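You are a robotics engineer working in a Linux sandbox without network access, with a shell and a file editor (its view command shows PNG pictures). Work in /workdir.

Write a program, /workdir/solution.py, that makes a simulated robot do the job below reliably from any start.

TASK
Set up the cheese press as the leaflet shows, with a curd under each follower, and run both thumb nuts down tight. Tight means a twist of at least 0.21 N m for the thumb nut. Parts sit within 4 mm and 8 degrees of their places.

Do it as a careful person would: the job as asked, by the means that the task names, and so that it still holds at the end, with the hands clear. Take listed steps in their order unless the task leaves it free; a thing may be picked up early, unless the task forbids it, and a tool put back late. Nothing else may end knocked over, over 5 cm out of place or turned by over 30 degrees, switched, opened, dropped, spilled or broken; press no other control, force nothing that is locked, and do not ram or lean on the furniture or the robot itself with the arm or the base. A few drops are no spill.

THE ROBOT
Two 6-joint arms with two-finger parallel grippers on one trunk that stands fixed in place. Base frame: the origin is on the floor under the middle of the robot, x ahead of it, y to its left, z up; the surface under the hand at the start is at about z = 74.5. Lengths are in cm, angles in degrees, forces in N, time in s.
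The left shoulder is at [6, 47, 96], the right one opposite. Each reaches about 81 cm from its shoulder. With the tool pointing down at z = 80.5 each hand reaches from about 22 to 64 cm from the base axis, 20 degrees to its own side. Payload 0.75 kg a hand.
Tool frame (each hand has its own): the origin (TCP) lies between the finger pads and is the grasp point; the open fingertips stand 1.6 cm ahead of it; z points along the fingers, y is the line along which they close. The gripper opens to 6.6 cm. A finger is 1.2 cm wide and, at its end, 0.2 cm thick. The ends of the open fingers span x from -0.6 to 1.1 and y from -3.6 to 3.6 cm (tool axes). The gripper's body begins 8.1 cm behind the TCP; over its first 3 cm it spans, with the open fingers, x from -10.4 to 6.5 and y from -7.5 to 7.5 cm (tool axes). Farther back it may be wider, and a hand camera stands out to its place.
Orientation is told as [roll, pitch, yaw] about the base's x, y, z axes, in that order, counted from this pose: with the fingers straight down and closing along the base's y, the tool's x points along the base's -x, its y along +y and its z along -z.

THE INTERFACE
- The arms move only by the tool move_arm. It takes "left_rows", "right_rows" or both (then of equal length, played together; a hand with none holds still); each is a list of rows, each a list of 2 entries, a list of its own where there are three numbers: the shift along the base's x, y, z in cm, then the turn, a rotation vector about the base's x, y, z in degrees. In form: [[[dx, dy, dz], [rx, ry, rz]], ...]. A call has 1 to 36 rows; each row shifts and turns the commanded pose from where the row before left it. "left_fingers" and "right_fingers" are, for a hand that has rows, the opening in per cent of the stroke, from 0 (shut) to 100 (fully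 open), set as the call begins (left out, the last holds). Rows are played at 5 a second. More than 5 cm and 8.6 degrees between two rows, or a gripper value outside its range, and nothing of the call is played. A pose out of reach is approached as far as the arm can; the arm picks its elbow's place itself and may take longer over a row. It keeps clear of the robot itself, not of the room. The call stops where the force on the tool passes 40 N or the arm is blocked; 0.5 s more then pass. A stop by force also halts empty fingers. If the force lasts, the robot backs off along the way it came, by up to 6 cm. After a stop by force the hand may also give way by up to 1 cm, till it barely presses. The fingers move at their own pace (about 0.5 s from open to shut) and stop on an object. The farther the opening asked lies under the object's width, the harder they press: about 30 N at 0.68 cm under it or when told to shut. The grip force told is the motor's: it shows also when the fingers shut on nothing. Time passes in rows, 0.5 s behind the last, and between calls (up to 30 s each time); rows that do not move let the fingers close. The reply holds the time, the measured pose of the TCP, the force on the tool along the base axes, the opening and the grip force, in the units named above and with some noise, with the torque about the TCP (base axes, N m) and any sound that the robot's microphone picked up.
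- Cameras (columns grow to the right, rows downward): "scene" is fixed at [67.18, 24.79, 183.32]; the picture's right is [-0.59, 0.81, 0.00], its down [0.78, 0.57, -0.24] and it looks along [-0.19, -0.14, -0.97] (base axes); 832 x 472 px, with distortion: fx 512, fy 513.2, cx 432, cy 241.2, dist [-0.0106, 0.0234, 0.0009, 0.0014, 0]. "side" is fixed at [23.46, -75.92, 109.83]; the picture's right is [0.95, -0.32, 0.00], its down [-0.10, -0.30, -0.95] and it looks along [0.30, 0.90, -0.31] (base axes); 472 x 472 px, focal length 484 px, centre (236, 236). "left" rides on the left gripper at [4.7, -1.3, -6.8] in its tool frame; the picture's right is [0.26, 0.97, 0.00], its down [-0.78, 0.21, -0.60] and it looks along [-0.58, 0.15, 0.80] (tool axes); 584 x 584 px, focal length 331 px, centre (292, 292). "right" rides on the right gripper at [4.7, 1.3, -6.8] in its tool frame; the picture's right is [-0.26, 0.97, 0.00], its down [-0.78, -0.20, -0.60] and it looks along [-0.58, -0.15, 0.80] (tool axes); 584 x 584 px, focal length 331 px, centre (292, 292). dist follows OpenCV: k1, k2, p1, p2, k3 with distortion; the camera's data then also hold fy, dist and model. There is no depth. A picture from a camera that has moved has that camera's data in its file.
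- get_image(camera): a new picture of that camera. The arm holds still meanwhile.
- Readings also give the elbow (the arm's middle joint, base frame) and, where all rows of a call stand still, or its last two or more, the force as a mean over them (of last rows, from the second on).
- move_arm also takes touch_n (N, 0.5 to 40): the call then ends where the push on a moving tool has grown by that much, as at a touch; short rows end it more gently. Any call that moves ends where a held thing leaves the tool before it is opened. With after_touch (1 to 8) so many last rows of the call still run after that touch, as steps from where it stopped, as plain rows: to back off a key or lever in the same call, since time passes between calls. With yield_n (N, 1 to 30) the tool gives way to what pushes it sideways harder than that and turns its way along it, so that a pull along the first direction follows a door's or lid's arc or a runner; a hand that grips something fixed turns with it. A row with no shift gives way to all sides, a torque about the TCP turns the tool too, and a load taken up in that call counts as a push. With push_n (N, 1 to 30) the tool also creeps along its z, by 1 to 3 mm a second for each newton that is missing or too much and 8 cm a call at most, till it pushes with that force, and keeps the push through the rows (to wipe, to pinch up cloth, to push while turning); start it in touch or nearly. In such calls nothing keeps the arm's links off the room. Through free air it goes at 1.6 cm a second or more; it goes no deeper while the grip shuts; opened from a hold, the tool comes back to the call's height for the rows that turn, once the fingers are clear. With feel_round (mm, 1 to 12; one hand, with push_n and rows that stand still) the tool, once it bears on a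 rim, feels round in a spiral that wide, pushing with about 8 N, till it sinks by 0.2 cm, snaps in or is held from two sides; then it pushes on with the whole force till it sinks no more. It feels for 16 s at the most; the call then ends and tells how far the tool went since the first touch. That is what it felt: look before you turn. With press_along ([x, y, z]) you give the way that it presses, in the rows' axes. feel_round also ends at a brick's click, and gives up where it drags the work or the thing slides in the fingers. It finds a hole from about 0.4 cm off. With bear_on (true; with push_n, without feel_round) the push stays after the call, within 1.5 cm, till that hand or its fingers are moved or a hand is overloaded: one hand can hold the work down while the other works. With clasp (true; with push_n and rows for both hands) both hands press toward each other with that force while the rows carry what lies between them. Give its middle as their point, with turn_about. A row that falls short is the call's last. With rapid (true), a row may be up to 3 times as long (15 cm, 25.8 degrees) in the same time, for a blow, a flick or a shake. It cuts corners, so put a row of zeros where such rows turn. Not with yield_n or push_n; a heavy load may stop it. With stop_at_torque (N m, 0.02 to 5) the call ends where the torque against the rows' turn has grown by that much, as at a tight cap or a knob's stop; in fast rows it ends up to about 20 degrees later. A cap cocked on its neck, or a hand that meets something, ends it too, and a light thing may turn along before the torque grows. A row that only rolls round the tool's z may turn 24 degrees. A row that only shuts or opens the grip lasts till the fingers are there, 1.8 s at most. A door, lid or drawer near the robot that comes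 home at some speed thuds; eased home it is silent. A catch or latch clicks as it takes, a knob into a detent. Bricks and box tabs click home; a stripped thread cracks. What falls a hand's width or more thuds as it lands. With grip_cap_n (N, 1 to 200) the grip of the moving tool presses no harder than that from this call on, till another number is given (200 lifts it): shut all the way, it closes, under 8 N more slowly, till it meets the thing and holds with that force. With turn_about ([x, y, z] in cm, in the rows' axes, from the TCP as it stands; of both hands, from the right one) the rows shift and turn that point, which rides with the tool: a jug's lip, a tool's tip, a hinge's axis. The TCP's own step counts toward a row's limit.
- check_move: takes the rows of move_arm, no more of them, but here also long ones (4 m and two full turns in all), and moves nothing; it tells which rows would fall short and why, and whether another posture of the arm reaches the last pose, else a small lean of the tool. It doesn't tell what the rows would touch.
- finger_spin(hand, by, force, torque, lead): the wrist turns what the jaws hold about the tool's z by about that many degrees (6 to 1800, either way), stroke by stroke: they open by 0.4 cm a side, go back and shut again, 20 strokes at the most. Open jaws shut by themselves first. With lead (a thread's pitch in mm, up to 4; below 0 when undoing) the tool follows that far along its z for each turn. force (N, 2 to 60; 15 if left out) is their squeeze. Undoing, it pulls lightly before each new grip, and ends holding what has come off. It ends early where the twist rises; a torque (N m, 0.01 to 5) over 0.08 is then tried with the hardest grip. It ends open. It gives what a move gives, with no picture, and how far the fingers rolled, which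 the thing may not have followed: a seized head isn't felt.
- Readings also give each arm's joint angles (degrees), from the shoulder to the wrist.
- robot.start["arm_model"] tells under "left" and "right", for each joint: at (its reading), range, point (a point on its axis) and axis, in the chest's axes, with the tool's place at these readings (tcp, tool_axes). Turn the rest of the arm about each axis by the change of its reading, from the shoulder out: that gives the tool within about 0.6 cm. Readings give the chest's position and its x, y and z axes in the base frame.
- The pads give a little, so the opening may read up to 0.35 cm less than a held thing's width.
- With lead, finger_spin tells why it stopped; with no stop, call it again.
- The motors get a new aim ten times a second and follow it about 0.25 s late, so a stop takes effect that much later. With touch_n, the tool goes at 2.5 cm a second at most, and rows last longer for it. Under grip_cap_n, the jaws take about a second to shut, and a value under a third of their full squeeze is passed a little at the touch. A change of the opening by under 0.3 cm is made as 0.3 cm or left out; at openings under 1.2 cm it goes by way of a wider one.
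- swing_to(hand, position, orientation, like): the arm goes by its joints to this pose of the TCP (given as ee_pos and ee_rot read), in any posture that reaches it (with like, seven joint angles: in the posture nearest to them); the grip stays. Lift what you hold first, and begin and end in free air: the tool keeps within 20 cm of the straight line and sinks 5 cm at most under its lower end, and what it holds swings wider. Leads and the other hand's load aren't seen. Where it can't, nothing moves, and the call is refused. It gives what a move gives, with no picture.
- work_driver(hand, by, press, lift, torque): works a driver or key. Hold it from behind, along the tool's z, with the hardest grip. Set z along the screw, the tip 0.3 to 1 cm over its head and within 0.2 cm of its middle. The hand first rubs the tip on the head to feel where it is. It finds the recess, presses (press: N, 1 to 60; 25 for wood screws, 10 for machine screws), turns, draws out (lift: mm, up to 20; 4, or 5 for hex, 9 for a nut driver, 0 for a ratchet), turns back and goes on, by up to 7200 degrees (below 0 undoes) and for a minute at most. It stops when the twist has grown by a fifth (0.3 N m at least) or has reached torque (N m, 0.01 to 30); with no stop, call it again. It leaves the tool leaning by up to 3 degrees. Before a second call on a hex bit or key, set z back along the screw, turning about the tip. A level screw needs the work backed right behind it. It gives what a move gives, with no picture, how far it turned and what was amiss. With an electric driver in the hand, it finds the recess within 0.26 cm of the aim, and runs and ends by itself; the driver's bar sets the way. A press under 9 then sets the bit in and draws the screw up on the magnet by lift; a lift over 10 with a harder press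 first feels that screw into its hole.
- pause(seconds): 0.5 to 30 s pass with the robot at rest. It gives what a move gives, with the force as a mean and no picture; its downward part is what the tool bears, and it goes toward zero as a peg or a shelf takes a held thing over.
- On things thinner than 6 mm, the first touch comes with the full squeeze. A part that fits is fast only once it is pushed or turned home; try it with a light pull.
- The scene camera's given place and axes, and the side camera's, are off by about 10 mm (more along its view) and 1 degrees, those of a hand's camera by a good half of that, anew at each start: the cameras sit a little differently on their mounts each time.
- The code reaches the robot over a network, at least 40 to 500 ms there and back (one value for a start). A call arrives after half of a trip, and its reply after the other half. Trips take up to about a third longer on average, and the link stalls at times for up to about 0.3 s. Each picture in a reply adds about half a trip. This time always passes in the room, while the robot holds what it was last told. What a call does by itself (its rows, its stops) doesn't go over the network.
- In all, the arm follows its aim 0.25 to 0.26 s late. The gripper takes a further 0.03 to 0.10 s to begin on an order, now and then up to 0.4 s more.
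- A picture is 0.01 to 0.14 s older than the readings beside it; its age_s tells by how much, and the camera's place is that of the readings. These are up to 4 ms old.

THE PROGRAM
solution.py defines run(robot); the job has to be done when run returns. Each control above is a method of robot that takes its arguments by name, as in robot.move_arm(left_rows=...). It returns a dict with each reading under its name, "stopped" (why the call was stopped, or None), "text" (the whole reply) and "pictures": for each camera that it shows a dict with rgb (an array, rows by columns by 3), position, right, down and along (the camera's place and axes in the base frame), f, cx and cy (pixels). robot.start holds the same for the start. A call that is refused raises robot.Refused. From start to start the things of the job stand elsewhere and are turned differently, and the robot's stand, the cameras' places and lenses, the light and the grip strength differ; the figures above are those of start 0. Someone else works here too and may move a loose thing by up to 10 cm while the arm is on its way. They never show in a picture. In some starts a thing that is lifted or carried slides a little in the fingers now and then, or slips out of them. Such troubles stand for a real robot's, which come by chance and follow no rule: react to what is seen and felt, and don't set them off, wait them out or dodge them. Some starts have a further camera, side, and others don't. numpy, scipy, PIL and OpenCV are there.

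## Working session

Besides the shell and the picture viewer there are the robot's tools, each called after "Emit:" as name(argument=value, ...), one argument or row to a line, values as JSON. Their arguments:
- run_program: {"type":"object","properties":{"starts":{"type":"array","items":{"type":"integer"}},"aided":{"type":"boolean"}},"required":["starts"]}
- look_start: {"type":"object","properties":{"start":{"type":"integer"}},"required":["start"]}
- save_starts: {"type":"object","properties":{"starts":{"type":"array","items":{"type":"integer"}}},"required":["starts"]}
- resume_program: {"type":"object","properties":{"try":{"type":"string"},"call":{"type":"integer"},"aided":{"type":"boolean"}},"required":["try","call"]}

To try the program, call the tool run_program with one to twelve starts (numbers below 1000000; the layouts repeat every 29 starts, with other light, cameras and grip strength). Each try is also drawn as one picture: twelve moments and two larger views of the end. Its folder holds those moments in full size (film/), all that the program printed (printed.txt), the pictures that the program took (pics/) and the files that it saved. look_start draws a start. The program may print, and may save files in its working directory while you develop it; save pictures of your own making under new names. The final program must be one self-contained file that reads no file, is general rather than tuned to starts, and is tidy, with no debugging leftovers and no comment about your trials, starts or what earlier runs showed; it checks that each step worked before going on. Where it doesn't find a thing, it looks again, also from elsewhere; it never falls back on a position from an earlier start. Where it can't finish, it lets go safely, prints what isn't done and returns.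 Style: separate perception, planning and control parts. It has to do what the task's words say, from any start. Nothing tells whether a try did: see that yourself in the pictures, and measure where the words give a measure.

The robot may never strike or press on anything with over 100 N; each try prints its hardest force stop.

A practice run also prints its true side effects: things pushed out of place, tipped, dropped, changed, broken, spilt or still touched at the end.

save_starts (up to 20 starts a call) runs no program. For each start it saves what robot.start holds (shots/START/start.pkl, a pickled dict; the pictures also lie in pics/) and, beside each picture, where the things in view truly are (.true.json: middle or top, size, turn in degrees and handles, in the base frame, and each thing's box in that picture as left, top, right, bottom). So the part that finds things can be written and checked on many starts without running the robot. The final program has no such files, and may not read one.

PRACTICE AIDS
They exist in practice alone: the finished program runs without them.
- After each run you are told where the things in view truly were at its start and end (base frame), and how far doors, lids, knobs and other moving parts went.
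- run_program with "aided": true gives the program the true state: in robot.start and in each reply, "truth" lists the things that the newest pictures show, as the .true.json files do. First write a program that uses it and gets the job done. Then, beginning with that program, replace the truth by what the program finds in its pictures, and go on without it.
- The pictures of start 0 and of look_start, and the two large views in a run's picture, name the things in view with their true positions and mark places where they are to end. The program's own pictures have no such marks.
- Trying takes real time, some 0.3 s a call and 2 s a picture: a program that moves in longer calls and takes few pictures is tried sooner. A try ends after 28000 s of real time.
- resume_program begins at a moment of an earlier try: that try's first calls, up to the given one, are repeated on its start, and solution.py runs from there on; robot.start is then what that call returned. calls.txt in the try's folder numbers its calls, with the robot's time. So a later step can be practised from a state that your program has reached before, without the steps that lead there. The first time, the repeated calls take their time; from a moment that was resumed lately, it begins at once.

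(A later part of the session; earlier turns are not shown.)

```bash
cd /workdir && cat src/45_base.py src/40_planning.py
```

```text
BASE_RIM = BASE.shape.solids[0].rim(0.1, 0.6, 1.0)[0]


def base_awkwardness(eyes, poses):
    """For poses of the base, how badly the arms reach its rods and the places of its molds."""
    places = np.array([pose(np.outer((-ROD_X, ROD_X, -RING_X, RING_X, 0), X)) for pose in poses])
    reach = np.array([norm((places - eye.kinematics.shoulder)[..., :2]) for eye in eyes])
    nuts = reach[..., :2].min(0)
    cost = ((np.maximum(nuts - 49, 0) / 3) ** 2).sum(1) + 100 * (nuts.max(1) > 55.5)
    cost += ((np.maximum(reach[..., 2:] - 52, 0) / 5) ** 2).sum((0, 2))
    return cost + ((np.maximum(reach[..., :2] - 60, 0) / 8) ** 2).sum((0, 2))


def plan_pull(scene, eyes, base):
    """A take and a shift by which one hand slides the base nearer, if the two would have to lift it at full stretch."""
    def stretch(shift):
        rods = base.pose(np.outer(ENDS, ROD_X * X)) + shift
        return min(norm((rods[::order] - [eye.kinematics.shoulder for eye in eyes])[:, :2]).max() for order in ENDS)

    def is_free(shift):
        rim = base.pose(BASE_RIM) + shift
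        return scene.without(base).clearance(rim, 2, -np.inf).min() > 1.2 and scene.inset(rim).min() > 4

    def surcharge(take):
        there = [take.tool.shifted(pull).backed(back) for back in (0, LOOK_BACK)]
        crowding = scene.crowding([take.tool], GRIPS[BASE].opening) + scene.without(base).crowding(there, GRIPS[BASE].opening)
        return crowding + sum(strain(take.eye, tool) for tool in there)

    pull = 0 * X
    while stretch(pull) > 62 and norm(pull) < 14:
        steps = [step for step in (-X, unit(Y - X), unit(-Y - X)) if is_free(pull + step) and stretch(pull + step) < stretch(pull) - 0.3]
        if not steps:
            break
        pull = pull + min(steps, key=lambda step: stretch(pull + step))
    worthwhile = stretch(0 * X) > max(68, stretch(pull) + 2) and all(is_free(share * pull) for share in (0.25, 0.5, 0.75))
    return cheapest([(take.cost, take) for take in find_takes(scene, eyes, base)] if worthwhile else [], surcharge)[1], pull


def base_goals(scene, eyes, base):
    """Poses on the bare table at which the press can be worked on, the best first."""
    poses = [level_pose((x, y, base.pose.p[2]), base.pose.yaw + turn)
             for x in np.arange(27, 47, 1.0) for y in np.arange(-14, 15, 1.0) for turn in range(-90, 91, 10)]
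    cost = base_awkwardness(eyes, poses)
    cost += [0.01 * abs(wrap(pose.yaw - base.pose.yaw)) + 0.02 * norm(pose.p - base.pose.p) for pose in poses]
    order = np.argsort(cost)[:4000]
    rims = np.array([poses[i](BASE_RIM) for i in order])
    rest = scene.without(base)
    room = rest.clearance(rims, 5, -np.inf).min(1)
    parts = rest.without(*scene.of(BOARD)).clearance(rims + Z, 5, -np.inf).min(1)
    covers = [any(np.all(np.abs(poses[i].local(thing.middle))[:2] < (12, 7)) for thing in rest.things) for i in order]
    inset = scene.inset(rims).min(1)
    cost = cost[order] + 0.3 * (5 - parts) ** 2 + np.maximum(2.5 - np.minimum(room, inset), 0) ** 2
    cost[(room < 1.2) | (inset < 1.0) | covers] = np.inf
    return [poses[order[i]] for i in np.argsort(cost) if cost[i] < 100]


def base_way(start, goal, lift, count):
    """Poses of the base from start to goal, lift above them; it turns mostly on the second half."""
    shares = np.linspace(0, 1, count)
    shares = shares ** 2 * (3 - 2 * shares)
    return [Pose(start.toward(goal, share).p + Z * lift, start.toward(goal, share ** 1.5).R) for share in shares]


def plan_base_move(scene, eyes, base):
    """A goal for the base, how high to lift it, and for each arm the tool's pose in the base's frame."""
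    rest, grip, tried = scene.without(base), GRIPS[BASE], []
    for goal in base_goals(scene, eyes, base):
        if len(tried) >= 25:
            break
        if any(norm(goal.p - other.p) < 2.5 and abs(wrap(goal.yaw - other.yaw)) < 15 for other in tried):
            continue
        tried.append(goal)
        underside = box_points((-11.7, -6.5, 0), (11.7, 6.5, 0.1), 0.8)
        underside = np.vstack([underside, underside + 2.4 * Z])
        for lift in (2.5, 4, 5.5, 7, 8.5, 10):
            way = base_way(base.pose, goal, lift, 17)
            if rest.clearance(np.array([pose(underside) for pose in way])).min() > 1.4:
                break
        way = [base.pose, *way[::2], goal]
        plans = []
        for turns in itertools.permutations(BASE.symmetries()):
            cost, tools = two_hands(scene, eyes, base, way, [[turn @ grasp.hold for grasp in grip.grasps] for turn in turns])
            plans.append((cost, tools))
        cost, tools = min(plans, key=lambda plan: plan[0])
        if cost < 16 + len(tried):
            return goal, lift, tools
    raise Setback("the base cannot be brought within reach")


def two_hands(scene, eyes, base, way, choices):
    """The cheapest pair of holds with which both arms can follow the base along a way."""
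    def costs(eye, hold):
        for pose in (way[0], way[-1], *way[1:-1]):
            yield strain(eye, pose @ hold)
        for pose in (way[0], way[-1]):
            yield strain(eye, (pose @ hold).backed(LOOK_BACK))

    def worst(eye, hold):
        finite = list(itertools.takewhile(np.isfinite, costs(eye, hold)))
        if len(finite) < len(way) + 2 or flips([eye.told_joints(pose @ hold) for pose in way]):
            return np.inf
        return max(finite)

    def surcharge(pair):
        if min(Hand.SHAPE.distance(pair[0].local(pair[1].backed(back)(Hand.BODY))).min() for back in (-LOOK_BACK, 0, LOOK_BACK)) < 3:
            return np.inf
        ends = [(way[0] @ hold).backed(back) for hold in pair for back in (0, 2, 4, LOOK_BACK)]
        along = [pose @ hold for pose in way for hold in pair]
        return scene.crowding(ends, GRIPS[BASE].opening) + scene.without(base).crowding(along, GRIPS[BASE].opening)

    options = [sorted(((worst(eye, hold), hold) for hold in holds), key=lambda option: option[0])[:15] for eye, holds in zip(eyes, choices)]
    return cheapest([(a[0] + b[0], (a[1], b[1])) for a, b in itertools.product(*options)], surcharge)


# ======================================================================================
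# PLANNING: room, grasps, routes and places
# ======================================================================================

class Setback(Exception):
    """A step has not worked; it may work when it is tried again."""


class Surprise(Setback):
    """A take has not gone by its plan, but the thing is in view, so the plan can be made anew at once."""


class Scene:
    """The table and the things that stand on it."""

    def __init__(self, table, things):
        self.table, self.things = table, things

    def of(self, kind):
        return [thing for thing in self.things if thing.kind is kind]

    def without(self, *things):
        return Scene(self.table, [thing for thing in self.things if thing not in things])

    def lacks(self):
        """The kinds of part of which some have not been found."""
        return [kind for kind in KINDS if kind is not LEAFLET and len(self.of(kind)) < kind.count]

    def inset(self, points):
        """How far points lie inside the table's edge."""
        return -(points[..., :2] @ self.table.equations[:, :2].T + self.table.equations[:, 2]).max(-1)

    def clearance(self, points, reach=3.0, floor=TABLE_Z):
        """How far points are from the table and from all things, up to reach."""
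        flat = points.reshape(-1, 3)
        room, low, high = np.minimum(flat[:, 2] - floor, reach), flat.min(0), flat.max(0)
        for thing in self.things:
            skin = thing.pose(thing.shape.skin)
            first, last = skin.min(0) - reach, skin.max(0) + reach
            if np.all(first < high) and np.all(last > low):
                near = np.flatnonzero(flat[:, 2] < last[2])
                near = near[np.all((flat[near] > first) & (flat[near] < last), axis=1)]
                room[near] = np.minimum(room[near], thing.distance(flat[near]))
        return room.reshape(points.shape[:-1])

    def crowding(self, tools, opening):
        """A cost for how near the hand comes to anything at these poses; infinite if too near."""
        points, needs = Hand.points(opening)
        share = (self.clearance(np.array([tool(points) for tool in tools])) / needs).min()
        return np.inf if share < 1 else 0.8 * max(0, 2.4 - share) ** 2


def strain(eye, tool):
    """A cost for how awkward a pose is for an arm; infinite out of reach."""
    q = eye.told_joints(tool)
    if not eye.kinematics.allows(q):
        return np.inf
    excess = vec(55 - q[2], abs(q[3]) - 40, 35 - q[4], q[4] - 105, abs(q[5]) - 110, 180 - tool.tilt)
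    return float(np.sum((np.maximum(excess, 0) / (18, 70, 14, 12, 60, 28)) ** 2))


def flips(path):
    """Whether a joint would have to swing round between two steps of a path of joint readings."""
    return np.abs(np.diff(path, axis=0)).max() > 70


def cheapest(options, surcharge):
    """Of options (cost, value), the best once each value's surcharge has been added."""
    best = np.inf, None
    for cost, value in sorted(options, key=lambda option: option[0]):
        if cost >= best[0]:
            break
        best = min(best, (cost + surcharge(value), value), key=lambda option: option[0])
    return best


class Grip:
    """How the fingers take a kind of part.

    They close along its y at point, where it is width thick, with their tips depth beyond it and
    play to spare. The tool may be pitched about that line and, less safely, be rolled about the
    part's x or take hold one of slides along it. A soft part gives by give.
    """

    def __init__(self, point, depth, width, play, force, pitch, roll=0, step=15, headings=(0,), across=Hand.PAD_X, slides=(0,), give=0.0):
        self.point, self.depth, self.width, self.force, self.give = vec(*point), depth, width, force, give
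        self.opening, self.pad = min(width + play, Hand.OPEN), vec(across, 0, Hand.TIP - depth)
        choices = itertools.product(headings, range(-pitch, pitch + 1, step), range(-roll, roll + 1, 5), slides)
        self.grasps = sorted((Grasp(self, *four) for four in choices), key=lambda grasp: grasp.risk)


class Grasp:
    """One attitude of the tool on a part. Its holds are (cost, the tool's pose in the part's frame)."""

    def __init__(self, grip, heading, pitch, roll, slide):
        R = rotation(X * roll) @ rotation(Z * heading) @ Hand.DOWN @ rotation(Y * pitch)
        self.risk = abs(roll) / 8 + (roll / 15) ** 2 + (slide / 3) ** 2
        self.hold = Pose(grip.point + X * slide - R @ grip.pad, R)
        overlap = grip.depth + min(0, 0.5 - grip.width / 2 * np.sin(np.radians(abs(roll))))
        self.holds = [(12 * (min(grip.depth, 0.6) - min(overlap - back, 0.6)) ** 2 + abs(back), self.hold.backed(back))
                      for back in np.arange(-0.6, 0.5, 0.15) if 0.05 < overlap - back < grip.depth + 0.01]


GRIPS = {
    BASE: Grip((ROD_X, 0, 10.8), 0.9, 2.0, 1.8, 30, 75, headings=range(0, 360, 15)),
    PAN: Grip((0, 4.36, 0.95), 0.45, 0.2, 1.7, 30, 60, 30, 10, headings=(0, 180)),
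    MOLD: Grip((0, 2.95, 5.1), 0.8, 0.3, 1.8, 20, 45, headings=(0, 180)),
    CURD: Grip((0, 0, 3.1), 0.6, 5.3, 1.3, 3, 60, step=10, give=0.6),
    FOLLOWER: Grip((0, 0, 3.2), 1.2, 2.6, 1.6, 30, 60),
    BAR: Grip((0, 0, 0.8), 0.55, 3.38, 1.2, 30, 50, 45, 10, slides=(0, -2, 2, -4, 4, -6, 6, -7.5, 7.5, -9, 9)),
    SPRING: Grip((0, 0, 1.7), 0.6, 1.9, 1.3, 20, 60),
    NUT: Grip((0, 0, 1.1), 0.7, 3.0, 1.4, 30, 60, headings=(7.5, 22.5, 37.5), across=0),
}
LOOK_BACK, HOVER, RELEASE = 7.0, 3.0, 0.8
NUT_TRAVEL, PITCH, TIGHT = 0.76, 0.125, 0.21
NUT_RUN = 360 * NUT_TRAVEL / PITCH


class Seat:
    """Where a part belongs: at an offset from the part in another seat, its host, or from the origin.

    The part meets the first edge entry above that place. The tool may lean by lean at most.
    run is the angle by which a nut has been turned down there.
    """

    def __init__(self, kind, host, offset, entry, lean=90):
        self.kind, self.host, self.offset, self.entry, self.lean = kind, host, offset, entry, lean
        self.part, self.run = None, 0.0

    @property
    def pose(self):
        """The part's level pose there, right under the mouth through which it goes in."""
        place = self.offset if self.host is None else self.host.part.pose @ self.offset
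        return level_pose(place(Z * self.entry) - Z * self.entry, place.yaw)

    def holds(self, pose):
        """Whether a part at a pose sits here. A nut may be anywhere on its thread; a curd need not be round."""
        pose, slack = self.kind.nearest(pose, self.pose), {CURD: 3, NUT: 1.6}.get(self.kind, 1)
        off = self.pose.local(pose(self.kind.shape.middle)) - self.kind.shape.middle
        turn = abs(wrap(pose.yaw - self.pose.yaw)) if self.kind.period == OBLONG else 0
        height = max(off[2], -off[2] - NUT_TRAVEL * (self.kind is NUT))
        return norm(off[:2]) < 0.8 and max(height / 0.45, pose.tilt / (3.5 if self.kind is PAN else 6), turn / 6) < slack

    def is_blocked_by(self, thing):
        """Whether a thing lies in this place or in the way into it."""
        return any(thing.gap(Thing(self.kind, self.pose.shifted(Z * up))) < -0.1 for up in np.arange(0, self.entry + 0.5, 0.5))

    def release(self, hold):
        """How high above its place the part is let go, so that the fingers stay off a bare top or a mold's rim."""
        lowest = hold(Hand.points(GRIPS[self.kind].width + RELEASE)[0])[:, 2].min()
        if self.host is None:
            return max(0, 0.2 - lowest)
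        return max(0, self.entry + 0.65 - lowest) if self.kind is CURD else 0


class Press:
    """The base, and the seats of the other parts in the leaflet's order."""

    def __init__(self, base):
        def pair(kind, x, z, entry, **options):
            return [Seat(kind, stand, Pose((end * x, 0, z)), entry, **options) for end in ENDS]

        stand = Seat(BASE, None, base.pose, 0)
        stand.part = self.base = base
        curd_top = MOLD_FLOOR + CURD.shape.height
        knob_top = DECK + PAN_FLOOR + curd_top + FOLLOWER.shape.height
        bar_top = knob_top + BAR.shape.height
        molds = pair(MOLD, RING_X, DECK + PAN_FLOOR, 0.9)
        self.seats = [Seat(PAN, stand, Pose(Z * DECK), 0.92),
                      *molds,
                      *[Seat(CURD, mold, Pose(Z * MOLD_FLOOR), MOLD.shape.height - MOLD_FLOOR) for mold in molds],
                      *[Seat(FOLLOWER, mold, Pose(Z * curd_top), MOLD.shape.height - curd_top) for mold in molds],
                      Seat(BAR, stand, Pose(Z * knob_top), ROD_TOP - knob_top),
                      *pair(SPRING, ROD_X, bar_top, ROD_TOP - bar_top),
                      *pair(NUT, ROD_X, ROD_TOP - 0.45, 0.45, lean=6)]

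    def parts(self):
        return [self.base] + [seat.part for seat in self.seats if seat.part]

    def vacant(self):
        return [seat for seat in self.seats if not seat.part]

    def shows(self, seat):
        """Whether a seat holds a part with no other over it."""
        later = [other for other in self.seats[self.seats.index(seat) + 1:] if other.part]
        return seat.part and all(norm((other.pose.p - seat.pose.p)[:2]) > max(other.kind.shape.radius, seat.kind.shape.radius) for other in later)

    def move_to(self, pose):
        """Gives the base a new pose; what is seated goes along."""
        for part in self.parts()[1:]:
            part.pose = pose @ self.base.pose.inverse() @ part.pose
        self.base.pose = pose

    def drag(self, rod, to):
        """Moves the press as a push does that takes a point of one rod to another place: it pivots about the other rod."""
        pivot = 2 * self.base.pose.p - rod
        turn = wrap(azimuth(to - pivot) - azimuth(rod - pivot))
        self.move_to(self.base.pose.turned(Z * turn, rod).shifted((to - rod) * (1, 1, 0)))


class Take:
    """A way for the arm with this eye to take a thing: hold is the tool's pose in the frame thing.pose @ turn."""

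    def __init__(self, cost, eye, thing, turn, hold, risk):
        self.cost, self.eye, self.thing, self.turn, self.hold, self.risk = cost, eye, thing, turn, hold, risk

    @property
    def tool(self):
        return self.thing.pose @ self.turn @ self.hold


def find_takes(scene, eyes, thing, spread=8):
    """For each grasp the best way to take a thing, as far as it costs at most spread more than the best of all."""
    def surcharge(take):
        way = [take.tool.backed(back) for back in (0, 0.7, 1.5, 3, 5, LOOK_BACK)]
        lifted = way[0].shifted(2 * Z)
        if np.isinf(strain(take.eye, way[0]) + strain(take.eye, way[-1]) + strain(take.eye, lifted)):
            return np.inf
        return scene.without(thing).crowding(way + [lifted], grip.opening) + scene.crowding(way[-1:], Hand.OPEN)

    grip, turns, takes, limit = GRIPS[thing.kind], thing.kind.symmetries(), [], np.inf
    for grasp, eye in itertools.product(grip.grasps, [eye for eye in eyes if norm(thing.middle - eye.kinematics.shoulder) < 88]):
        if grasp.risk < limit:
            costs = [grasp.risk + strain(eye, thing.pose @ turn @ grasp.hold) for turn in turns]
            cost, take = cheapest([(a + b, Take(0, eye, thing, turn, hold, grasp.risk))
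                                   for a, turn in zip(costs, turns) for b, hold in grasp.holds if a + b < limit], surcharge)
            if take:
                take.cost, limit = cost, min(limit, cost + spread)
                takes.append(take)
    return [take for take in takes if take.cost < limit]


class Carry:
    """A plan: a take, a seat, and the symmetry turn in which the part goes into it."""

    def __init__(self, cost, take=None, seat=None, turn=None):
        self.cost, self.take, self.seat, self.turn = cost, take, seat, turn


def plan_direct(scene, takes, seat):
    """The easiest carry that brings a thing straight into a seat."""
    def surcharge(option):
        take, turn = option
        way = [(seat.pose @ turn @ take.hold).shifted(Z * up) for up in np.linspace(seat.release(take.hold), seat.entry + HOVER, 6)]
        away = [way[0].backed(back) for back in (2, 4, LOOK_BACK)]
        if np.isinf(strain(take.eye, way[0]) + strain(take.eye, way[-1]) + strain(take.eye, away[-1])):
            return np.inf
        short_stroke = max(0, take.eye.told_joints(way[0])[5] + 30) / 80 if seat.host and seat.kind is NUT else 0
        return short_stroke + scene.without(take.thing).crowding(way + away, GRIPS[seat.kind].width + RELEASE)

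    at_entry, turns = seat.pose.shifted(Z * seat.entry), seat.kind.symmetries(flips=False)
    cost, option = cheapest([(take.cost + (2 * take.risk if seat.host else 0) + 1.5 * strain(take.eye, at_entry @ turn @ take.hold), (take, turn))
                             for take in takes if 180 - take.hold.tilt <= seat.lean for turn in turns], surcharge)
    return Carry(cost, option[0], seat, option[1]) if option else Carry(cost)


def free_spots(scene, thing):
    """Level poses on the table or on a board where a thing would stand clear of all others."""
    places = np.array([(x, y, TABLE_Z) for x in range(24, 64, 2) for y in range(-50, 51, 2)], float)
    for board in scene.of(BOARD):
        places[board.distance(places + 0.5 * Z) < 0, 2] += BOARD.shape.height
    foot = thing.shape.skin[::len(thing.shape.skin) // 60 + 1] * (1, 1, 0)
    loose, boards = scene.without(thing, *scene.of(BOARD)), Scene(scene.table, scene.of(BOARD))
    for yaw in range(0, OBLONG, 30) if thing.kind.period == OBLONG else (0,):
        feet = places[:, None] + level_pose(0 * Z, yaw)(foot)
        wider = places[:, None] + level_pose(0 * Z, yaw)(foot + unit(foot) * 1.2)
        even = np.ptp(np.sign(boards.clearance(wider * (1, 1, 0) + Z * (TABLE_Z + 0.5))), axis=1) == 0
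        room = np.minimum(loose.clearance(feet + 1.2 * Z, 6, -np.inf).min(1), scene.inset(feet).min(1))
        for place, gap in zip(places[even & (room > 2.5)], room[even & (room > 2.5)]):
            yield level_pose(place, yaw), gap


def plan_relay(scene, eyes, takes, seat):
    """A carry to a free spot from which the thing can better be brought into its seat."""
    def distance(eye, place):
        return norm((place - eye.kinematics.shoulder)[:2])

    takes = sorted(takes, key=lambda take: take.cost)[:20]
    first, thing, options = takes[0].eye, takes[0].thing, []
    second = min(eyes, key=lambda eye: distance(eye, seat.pose.p) - 8 * (eye is first))
    for pose, gap in free_spots(scene, thing):
        near, far = distance(first, pose.p), distance(second, pose.p)
        across = abs(np.sin(np.radians(pose.yaw - azimuth(pose.p - first.kinematics.shoulder)))) * (thing.kind.period == OBLONG)
        cost = (max(0, near - 54) / 7) ** 2 + (max(0, far - 50) / (4 if seat.lean > 20 else 2.5)) ** 2 + (max(0, 42 - min(near, far)) / 6) ** 2
        options.append((cost + 0.3 * (6 - gap) + 0.5 * across + 0.02 * norm(pose.p - thing.middle), pose))
    best, tried = Carry(np.inf), []
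    for _, pose in sorted(options, key=lambda option: option[0]):
        if len(tried) >= (4 if best.take else 15):
            break
        if all(norm(pose.p - other.p) > 5 or abs(wrap(pose.yaw - other.yaw)) > 40 for other in tried):
            tried.append(pose)
            carry = plan_direct(scene, takes, Seat(seat.kind, None, pose, 0.5))
            if carry.cost < best.cost:
                there = Thing(thing.kind, pose)
                later = Scene(scene.table, scene.without(thing).things + [there])
                carry.cost += plan_direct(later, find_takes(later, eyes, there, 3), seat).cost
                best = min(best, carry, key=lambda plan: plan.cost)
    return best


def plan_carry(scene, eyes, choices, seat):
    """The next carry that brings a thing into a seat, or nearer to it. choices: for each thing its takes."""
    best = plan_direct(scene, [take for takes in choices for take in takes], seat)
    for takes in filter(None, choices):
        if best.cost > min(take.cost for take in takes) + 7:
            relay = plan_relay(scene, eyes, takes, seat)
            relay.cost += 5
            best = min(best, relay, key=lambda plan: plan.cost)
    if best.take is None:
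        raise Setback(f"no arm can bring a {seat.kind.name} to its place")
    return best


def plan_set_down(scene, take):
    """A carry of a held thing to a free spot near by: upright if that can be, else as it hangs."""
    thing, tried = take.thing, []
    spots = [spot for spot in free_spots(scene, thing) if 40 < norm((spot[0].p - take.eye.kinematics.shoulder)[:2]) < 58]
    for pose, _ in sorted(spots, key=lambda spot: norm(spot[0].p - thing.middle) - 2 * spot[1]):
        if len(tried) < 50 and all(norm(pose.p - other.p) > 4 or pose.yaw != other.yaw for other in tried):
            tried.append(pose)
    for pose in tried:
        carry = plan_direct(scene, [take], Seat(thing.kind, None, pose, 0.5))
        if carry.cost < 10:
            return carry
    hanging = Pose(R=thing.pose.R)
    lowest = hanging(np.vstack([thing.shape.skin, take.hold(Hand.points(Hand.OPEN)[0])]))[:, 2].min()
    hanging.p = -hanging(thing.shape.middle) * (1, 1, 0) - lowest * Z
    for pose in tried:
        if np.isfinite(strain(take.eye, level_pose(pose.p) @ hanging @ take.hold)):
            return Carry(0, take, Seat(thing.kind, None, level_pose(pose.p), 0.5), hanging)
    raise Setback(f"there is no room to set the {thing.kind.name} down")


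def screwed(pose, angle):
    """A nut's pose when it has been turned down its rod by an angle."""
    return pose.turned(-Z * angle).shifted(-Z * PITCH * angle / 360)


def plan_turning(eyes, nut):
    """The take of a nut on its rod: along the rod, with the pads on two lobes each."""
    hold = Pose(1.2 * Z, rotation(Z * 22.5) @ Hand.DOWN)
    takes = [Take(0, eye, nut, turn, hold, 0) for eye in eyes for turn in NUT.symmetries()]
    for take in takes:
        take.cost = strain(take.eye, take.tool) + strain(take.eye, take.tool.backed(LOOK_BACK))
        take.cost += abs(take.eye.told_joints(take.tool)[5] + 90) / 200
    best = min(takes, key=lambda take: take.cost)
    if np.isinf(best.cost):
        raise Setback("no arm reaches the thumb nut")
    return best


def span(a, b):
    """How far the hand's farthest parts go between two tool poses, roughly."""
    return max(norm(a.p - b.p), norm(rotation_vector(a.R @ b.R.T)) / 2.2)


def plan_route(scene, eye, start, goal, opening, load=()):
    """Joint readings from start to goal between which the hand and its load pass everything.

    The room that is asked for grows with the distance from both ends, and so does the height.
    A load is carried no higher than need be.
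    """
    points, needs = Hand.points(opening)
    points, needs = np.vstack([points, np.reshape(load, (-1, 3))]), np.r_[needs, np.full(len(load), 0.1)]

    def measure(tools):
        world = np.array([tool(points) for tool in tools])
        return (scene.clearance(world) - needs).min(1), world[..., 2].min(1) - TABLE_Z

    def detours(q):
        tool = eye.tool(q)
        inward = unit((eye.kinematics.shoulder - tool.p) * (1, 1, 0))
        for up, back in ((4, 0), (8, 0), (13, 0), (18, 0), (23, 0), (2, 7), (7, 9), (15, 13)):
            joints = (eye.told_joints(tool.shifted(up * Z + (back + more) * inward)) for more in range(0, 14, 2))
            yield from itertools.islice(filter(eye.kinematics.allows, joints), 1)

    ends = [eye.tool(start), eye.tool(goal)]
    end_room, end_height = measure(ends)
    stations = [start, goal, *detours(start), *detours(goal)]
    tools = [eye.tool(q) for q in stations]

    @functools.cache
    def shortfall(a, b):
        count = int(span(tools[a], tools[b]) / 1.2) + 2
        way = [eye.tool(q) for q in np.linspace(stations[a], stations[b], count)]
        room, height = measure(way)
        gone = np.array([[tool.p - end.p for end in ends] for tool in way])
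        return max((np.minimum((end_room - 0.2 + 0.15 * norm(gone)).min(1), 1.3) - room).max(),
                   0.3 * (np.minimum((end_height - 1.5 + 0.6 * norm(gone[..., :2])).min(1), 8) - height).max())

    @functools.cache
    def length(a, b):
        height = (tools[a].p[2] + tools[b].p[2]) / 2 - TABLE_Z
        return 3 + span(tools[a], tools[b]) * (1 + 0.06 * height * bool(len(load)))

    ways = [(0, *vias, 1) for count in (0, 1, 2) for vias in itertools.permutations(range(2, len(stations)), count)]
    options = [(sum(map(length, way, way[1:])), way) for way in ways]
    _, way = cheapest(options, lambda way: 250 * max(0, *map(shortfall, way, way[1:])))
    if max(map(shortfall, way, way[1:])) > 0.8:
        raise Setback("there is no free way for the arm")
    return [stations[i] for i in way]


STATIONS = ((32, 20, 98, 0, 0, 0), (27, 0, 98, 0, -52, 0), (36, 0, 98, 0, 137, 0), (40, 16, 98, 5, -50, 0), (50, 18, 99, 10, -85, 0),
            (50, 22, 99, 28, 50, 10), (57, 27, 98, 10, -10, -15), (59, 40, 98, 8, 60, 0), (55, 54, 99, 3, 90, 10),
            (44, 54, 98, 0, 20, 18), (34, 44, 102, -8, 10, -15), (42, 36, 108, 15, 55, 0), (47, 34, 98, -12, -25, 0))


def survey_poses(kinematics, lap):
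    """Tool poses from which an arm's camera sees its half of the table; each lap has others.

    The right arm is half a lap ahead of the left, so that the two stay apart.
    """
    side, dice = np.sign(kinematics.shoulder[1]), np.random.default_rng(lap)
    stations = np.array(STATIONS, float) + (lap > 0) * dice.uniform((-3, -3, 0, 0, -25, -6), (1, 3, 2, 8, 15, 6), (len(STATIONS), 6))
    stations = np.roll(stations * (1, side, 1, 1, side, side), 0 if side > 0 else -7, axis=0)
    return [kinematics.facing(station[:3], *station[3:]) for station in stations]


def rest_pose(kinematics):
    """Where a hand waits, out of the other's way."""
    return kinematics.facing(vec(33, kinematics.shoulder[1], 101))
```

```bash
cd /workdir && cat src/50_control.py src/70_job.py
```

```text
# ======================================================================================
# CONTROL: the arms, and the skills made of their moves
# ======================================================================================

class Arm:
    """One arm: what it reads, where it truly is, and the commands that its friction asks for."""

    FRICTION = np.array([(0.17, 0.25, 0.0, 0.2, 0.1, 0.2), (-0.12, -0.7, -0.6, -0.15, -0.15, -0.1)])
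    FRICTION_BY_LOAD = np.array([(0, -0.55, 0, 0, 0, 0), (0, -1.85, 0, 0, 0, 0)])
    SHOULDER, ROLL_END = np.eye(6)[1], 160

    def __init__(self, hand, start):
        self.hand = hand
        self.kinematics = Kinematics((6, 47 if hand == "left" else -47, 96))
        self.load = self.hold = None
        self.read(start)
        self.command = self.kinematics.pose(self.told)
        self.eye = HandEye(self.kinematics, self.command.inverse() @ told_camera(start["pictures"][hand]))
        self.friction = self.FRICTION.copy()

    def read(self, reply):
        R = Rotation.from_euler("xyz", reply[self.hand + "_ee_rot"], degrees=True).as_matrix()
        self.opening = reply[self.hand + "_width"]
        self.stand_at(self.kinematics.joints(Pose(reply[self.hand + "_ee_pos"], R @ Hand.DOWN)))

    def stand_at(self, told):
        self.told = told
        if self.load:
            self.load.pose = self.tool @ self.hold.inverse()

    @property
    def tool(self):
        return self.eye.tool(self.told)

    def leads(self, q):
        """How far the command must be from each joint at q to turn it up, and to turn it down."""
        return self.friction + self.FRICTION_BY_LOAD * Kinematics.leverage(q)

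    def resting_leads(self, q):
        """The leads between which the joints stay at q."""
        up, down = self.leads(q)
        return (up + down) / 2 + np.outer(ENDS, np.abs(up - down) / 8)

    def commands(self, path):
        """Commands for a path of joint readings, in which each joint that moves is led by its friction.

        Returns the poses, the joint angles of the last one, and a pose in which the arm then rests.
        """
        lead = np.clip(self.kinematics.joints(self.command) - self.told, *self.resting_leads(self.told))
        poses = []
        for before, q in zip([self.told] + path, path):
            lead = np.select((q - before > 0.01, q - before < -0.01), self.leads(q), lead)
            poses.append(self.kinematics.pose(q + lead))
        return poses, q + lead, self.kinematics.pose(q + np.clip(lead, *self.resting_leads(q)))

    def rows(self, poses):
        rows = []
        for pose in poses:
            shift, turn = pose.p - self.command.p, rotation_vector(pose.R @ self.command.R.T)
            parts = int(max(norm(shift) / 4.9, norm(turn) / 8.4)) + 1
            rows += [[(shift / parts).tolist(), (turn / parts).tolist()]] * parts
            self.command = pose
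        return rows

    def learn_friction(self, before, way, aim):
        """Takes the lag that a free move has left behind its aim as the lead of the next."""
        ways = np.outer((1, -1), way)
        errors, moved = aim - self.told - self.leads(self.told), (self.told - before) * np.sign(way) > 0.1
        self.friction += np.where(ways > 0.01, 0.5, 0.3) * np.sum(errors * (moved & (ways > 0.01)), axis=0)
        self.friction += errors * (~moved & (ways > 0.08) & (errors * way > 0))

    def line(self, goal, step=2.5):
        """Joint readings along a straight way that starts and ends gently."""
        return [self.eye.told_joints(self.tool.toward(goal, share)) for share in eased(span(self.tool, goal) / step)]

    def through(self, stations, step):
        """Joint readings along a route, slowing down at each of its stations."""
        return [a + share * (b - a) for a, b in zip(stations, stations[1:])
                for share in eased(max(span(self.eye.tool(a), self.eye.tool(b)), np.abs(b - a).max() / 2.2) / step)]

    def miss(self, q, goal, points):
        """How far points of the tool and its attitude are off at q. Up and down count less."""
        tool = self.eye.tool(q)
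        sinking = unit(self.eye.tool(q + self.SHOULDER)(points) - tool(points))
        off = tool(points) - goal(points)
        off -= 0.7 * sinking * np.sum(off * sinking, axis=1, keepdims=True)
        return np.r_[off.ravel() / len(points) ** 0.5, 0.025 * rotation_vector(tool.R @ goal.R.T)]

    def nudge(self, goal, points):
        """The step toward a near goal that promises most, given that each joint that moves lands a little off."""
        now = self.miss(self.told, goal, points)
        slopes = np.array([(self.miss(self.told + 0.1 * e, goal, points) - now) / 0.1 for e in np.eye(6)]).T
        options = []
        for chosen in itertools.product((0, 1), repeat=6):
            J = slopes * chosen
            step = -np.linalg.solve(J.T @ J + 1e-4 * np.eye(6), J.T @ now)
            options.append((np.sum((now + J @ step) ** 2) + np.sum((0.11 * J) ** 2) + 2e-4 * sum(chosen), step))
        return min(options, key=lambda option: option[0])[1]


def eased(length):
    """Shares of a way, length steps long at full speed, that starts and ends gently."""
    shares = np.linspace(0, 1, int(1.25 * length) + 3)[1:]
    return 0.5 * shares + 0.5 * shares ** 2 * (3 - 2 * shares)


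class Rig:
    """Both arms and the calls to the robot."""

    STILL = [[0, 0, 0], [0, 0, 0]]

    def __init__(self, robot):
        self.robot, self.reply = robot, robot.start
        self.arms = [Arm(hand, robot.start) for hand in HANDS]
        self.eyes = [arm.eye for arm in self.arms]

    def call(self, name, **arguments):
        self.reply = getattr(self.robot, name)(**arguments)
        for arm in self.arms:
            arm.read(self.reply)
        return self.reply

    def play(self, paths, free=True, **options):
        """Moves arms along paths of joint readings; free says that they end touching nothing."""
        before, aims, rows = {arm: arm.told for arm in paths}, {}, {}
        if any(flips([arm.told, *path]) for arm, path in paths.items()):
            raise Setback("a wrist would have to swing round")
        for arm, path in paths.items():
            poses, aims[arm], resting = arm.commands(path)
            rows[arm] = arm.rows(poses + poses[-1:] * 2 + [resting])
        length = max(len(own) for own in rows.values())
        for first in range(0, length, 36):
            part = {arm.hand + "_rows": (own + [self.STILL] * (length - len(own)))[first:first + 36] for arm, own in rows.items()}
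            reply = self.call("move_arm", **part, **options)
            if reply["stopped"] or any("out of reach" in name for name in reply):
                self.anchor(*paths)
                raise Setback(f"a move was {reply['stopped'] or 'out of reach'}")
        for arm, path in paths.items() if free else ():
            if np.abs(path[-1] - arm.told).max() > 6:
                self.anchor(arm)
                raise Setback(f"the {arm.hand} arm has not got where it was sent")
            last_leg = path[-1] - ([before[arm]] + path)[max(0, len(path) - 4)]
            arm.learn_friction(before[arm], np.where(last_leg * (path[-1] - before[arm]) > 0, last_leg, 0), aims[arm])

    def anchor(self, *arms):
        """Names the commanded pose outright, as rows only tell its changes and a stop loses track of it."""
        for arm in arms:
            arm.command = arm.kinematics.pose(arm.told + arm.leads(arm.told).mean(0))
            angles = Rotation.from_matrix(arm.command.R @ Hand.DOWN).as_euler("xyz", degrees=True)
            try:
                self.call("swing_to", hand=arm.hand, position=arm.command.p.tolist(), orientation=angles.tolist(),
                          like=self.reply[arm.hand + "_joint angles"])
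            except self.robot.Refused:
                arm.command = arm.kinematics.pose(arm.told)

    def roll(self, arm, by, opening, force=200, pace=23.5, **options):
        """Sets the fingers, then turns the hand about its axis, by pace in a row. Returns the twist against the turn."""
        count, axis = int(abs(by) / pace) + 1, arm.command.axis
        rows = [self.STILL] + [[[0, 0, 0], (axis * by / count).tolist()]] * count
        arm.command = arm.command.turned(axis * by)
        self.call("move_arm", **{arm.hand + "_rows": rows, arm.hand + "_fingers": 100 * opening / Hand.OPEN}, grip_cap_n=force, **options)
        return -np.sign(by) * (axis @ self.reply[arm.hand + "_moment"])

    def move(self, arm, goal, step=2.0, **options):
        self.play({arm: arm.line(goal, step)}, **options)

    def settle(self, arm, goal, points, tolerance):
        """Nudges an arm until points of its tool are where they would be at the goal."""
        for leniency in np.linspace(1, 1.6, 12):
            step = arm.nudge(goal, points)
            if norm(arm.miss(arm.told, goal, points)[:-3]) < leniency * tolerance or not step.any():
                break
            self.play({arm: [arm.told + step]})

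    def press(self, arm, fall):
        """Lowers an arm by its shoulder alone, so that no other joint leaves its place."""
        rate = arm.tool.p[2] - arm.eye.tool(arm.told + Arm.SHOULDER).p[2]
        self.play({arm: [arm.told + share * fall / rate * Arm.SHOULDER for share in (0.25, 0.5, 0.75, 1)]}, free=False)

    def fingers(self, arms, opening, force=200):
        """Sets the opening of the hands; 0 shuts them with that force."""
        arguments = {arm.hand + "_rows": [self.STILL] for arm in arms}
        arguments.update({arm.hand + "_fingers": float(min(100 * opening / Hand.OPEN, 100)) for arm in arms})
        self.call("move_arm", **arguments, grip_cap_n=force)

    def look(self, arm):
        view = View(self.robot.get_image(camera=arm.hand)["pictures"][arm.hand], arm.eye, arm.opening)
        arm.stand_at(view.joints)
        return view


# ======================================================================================
# THE JOB
# ======================================================================================

class Job:
    """Works through the leaflet, and takes stock anew after each setback."""

    SETBACKS, STEPS = 12, 45

    def __init__(self, robot):
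        self.rig, self.worker = Rig(robot), None
        self.troubles = Setback, robot.Refused, ValueError, RuntimeError
        self.laps, self.steps, self.tries, self.turned = 0, 0, 0, []

    def survey(self):
        """Pictures of the whole table."""
        arms, views = self.rig.arms, []
        for poses in zip(*[survey_poses(arm.kinematics, self.laps) for arm in arms]):
            self.rig.play({arm: arm.through([arm.told, arm.eye.told_joints(pose)], 3.6) for arm, pose in zip(arms, poses)})
            views += [self.rig.look(arm) for arm in arms]
        self.laps += 1
        return views

    def get_bearings(self):
        """Calibrates the arms and finds the table and all that is on it."""
        self.rig.anchor(*self.rig.arms)
        views = []
        for _ in range(3):
            views += self.survey()
            if calibrate(views) > 60:
                relief, things = Relief(views), []
                for kind in KINDS:
                    things += search(kind, kind.count, views, relief, things)
                scene = Scene(relief.table(), things)
                if not scene.lacks():
                    things += fittings(scene.of(BOARD), scene.of(BAR)[0])
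                    self.worker = Worker(self.rig, scene, Press(scene.of(BASE)[0]))
                    return
        raise Setback("the parts are not all to be seen")

    def take_stock(self):
        """Checks what is known against new pictures, and looks for what is no longer where it was."""
        scene, press, views = self.worker.scene, self.worker.press, []
        self.worker.free_hands()
        for need in (SURE, SEEN, GLIMPSED):
            views += self.survey()
            relief = Relief(views)
            if find_press_again(scene, press, views, relief):
                review(scene, press, views, relief, need)
                if not scene.lacks():
                    return
        raise Setback(f"a {(scene.lacks() or [BASE])[0].name} is not to be seen")

    def fill(self, seat):
        """Carries a part into a seat or nearer to it. With each try it ventures farther from the plan that seems best."""
        worker, scene, eyes = self.worker, self.worker.scene, self.rig.eyes
        loose = [thing for thing in scene.without(*worker.press.parts()).things if thing.kind in PARTS]
        in_the_way = list(filter(seat.is_blocked_by, loose))
        if any(thing.kind is not seat.kind for thing in in_the_way):
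            return worker.put_aside(max(in_the_way, key=lambda thing: thing.middle[2]))
        loose = in_the_way or [thing for thing in loose if thing.kind is seat.kind]
        choices, dice = [find_takes(scene, eyes, thing) for thing in loose], np.random.default_rng(self.steps)
        for take in itertools.chain(*choices):
            take.cost += max(self.tries - 1, 0) * dice.random()
        carry = plan_carry(scene, eyes, choices, seat)
        worker.clear_way_for(carry.take.eye)
        take = worker.pick(carry.take)
        carry = plan_direct(scene, [take], carry.seat)
        if carry.take is None:
            carry = plan_carry(scene, eyes, [[take]], seat)
        worker.put(carry)
        if seat.holds(take.thing.pose):
            seat.part, self.tries = take.thing, 0

    def next_step(self):
        """Does what is due. The first nut is tried once more when the second is tight."""
        worker, press = self.worker, self.worker.press
        self.steps, self.tries = self.steps + 1, self.tries + 1
        try:
            if press.parts() == [press.base] and base_awkwardness(self.rig.eyes, [press.base.pose])[0] > 25:
                take, pull = plan_pull(worker.scene, self.rig.eyes, press.base)
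                worker.pull_base(take, pull) if take else worker.move_base()
            elif press.vacant():
                self.turned = []
                self.fill(press.vacant()[0])
            else:
                self.turned.append(worker.tighten(press.seats[-2 + len(self.turned) % 2]))
                self.tries = 0
        except Surprise:
            if self.tries % 4 == 0:
                raise
            for arm in self.rig.arms:
                worker.withdraw(arm)

    def left_to_do(self):
        if not self.worker:
            return ["the parts are not found, so nothing is set up"]
        missing = [f"a {seat.kind.name} is not in its place" for seat in self.worker.press.vacant()]
        return missing + ["the thumb nuts are not both known to be tight"] * (len(self.turned) < 3)

    def do(self):
        for setbacks in range(self.SETBACKS):
            try:
                if not self.worker:
                    self.get_bearings()
                elif setbacks:
                    self.take_stock()
                while self.left_to_do() and self.steps < self.STEPS:
                    self.next_step()
                break
            except self.troubles as setback:
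                print(f"Setback: {setback}")
        self.stand_clear()
        if self.left_to_do():
            print("Not done: " + "; ".join(self.left_to_do()))
        else:
            print("The press is set up; the nuts bore {:.2f} and {:.2f} N m.".format(*self.turned[1:]))

    def stand_clear(self):
        for anywhere in (False, False, True, True) if self.worker else ():
            try:
                return self.worker.free_hands(anywhere)
            except self.troubles as setback:
                print(f"Setback: {setback}")


def run(robot):
    Job(robot).do()
```

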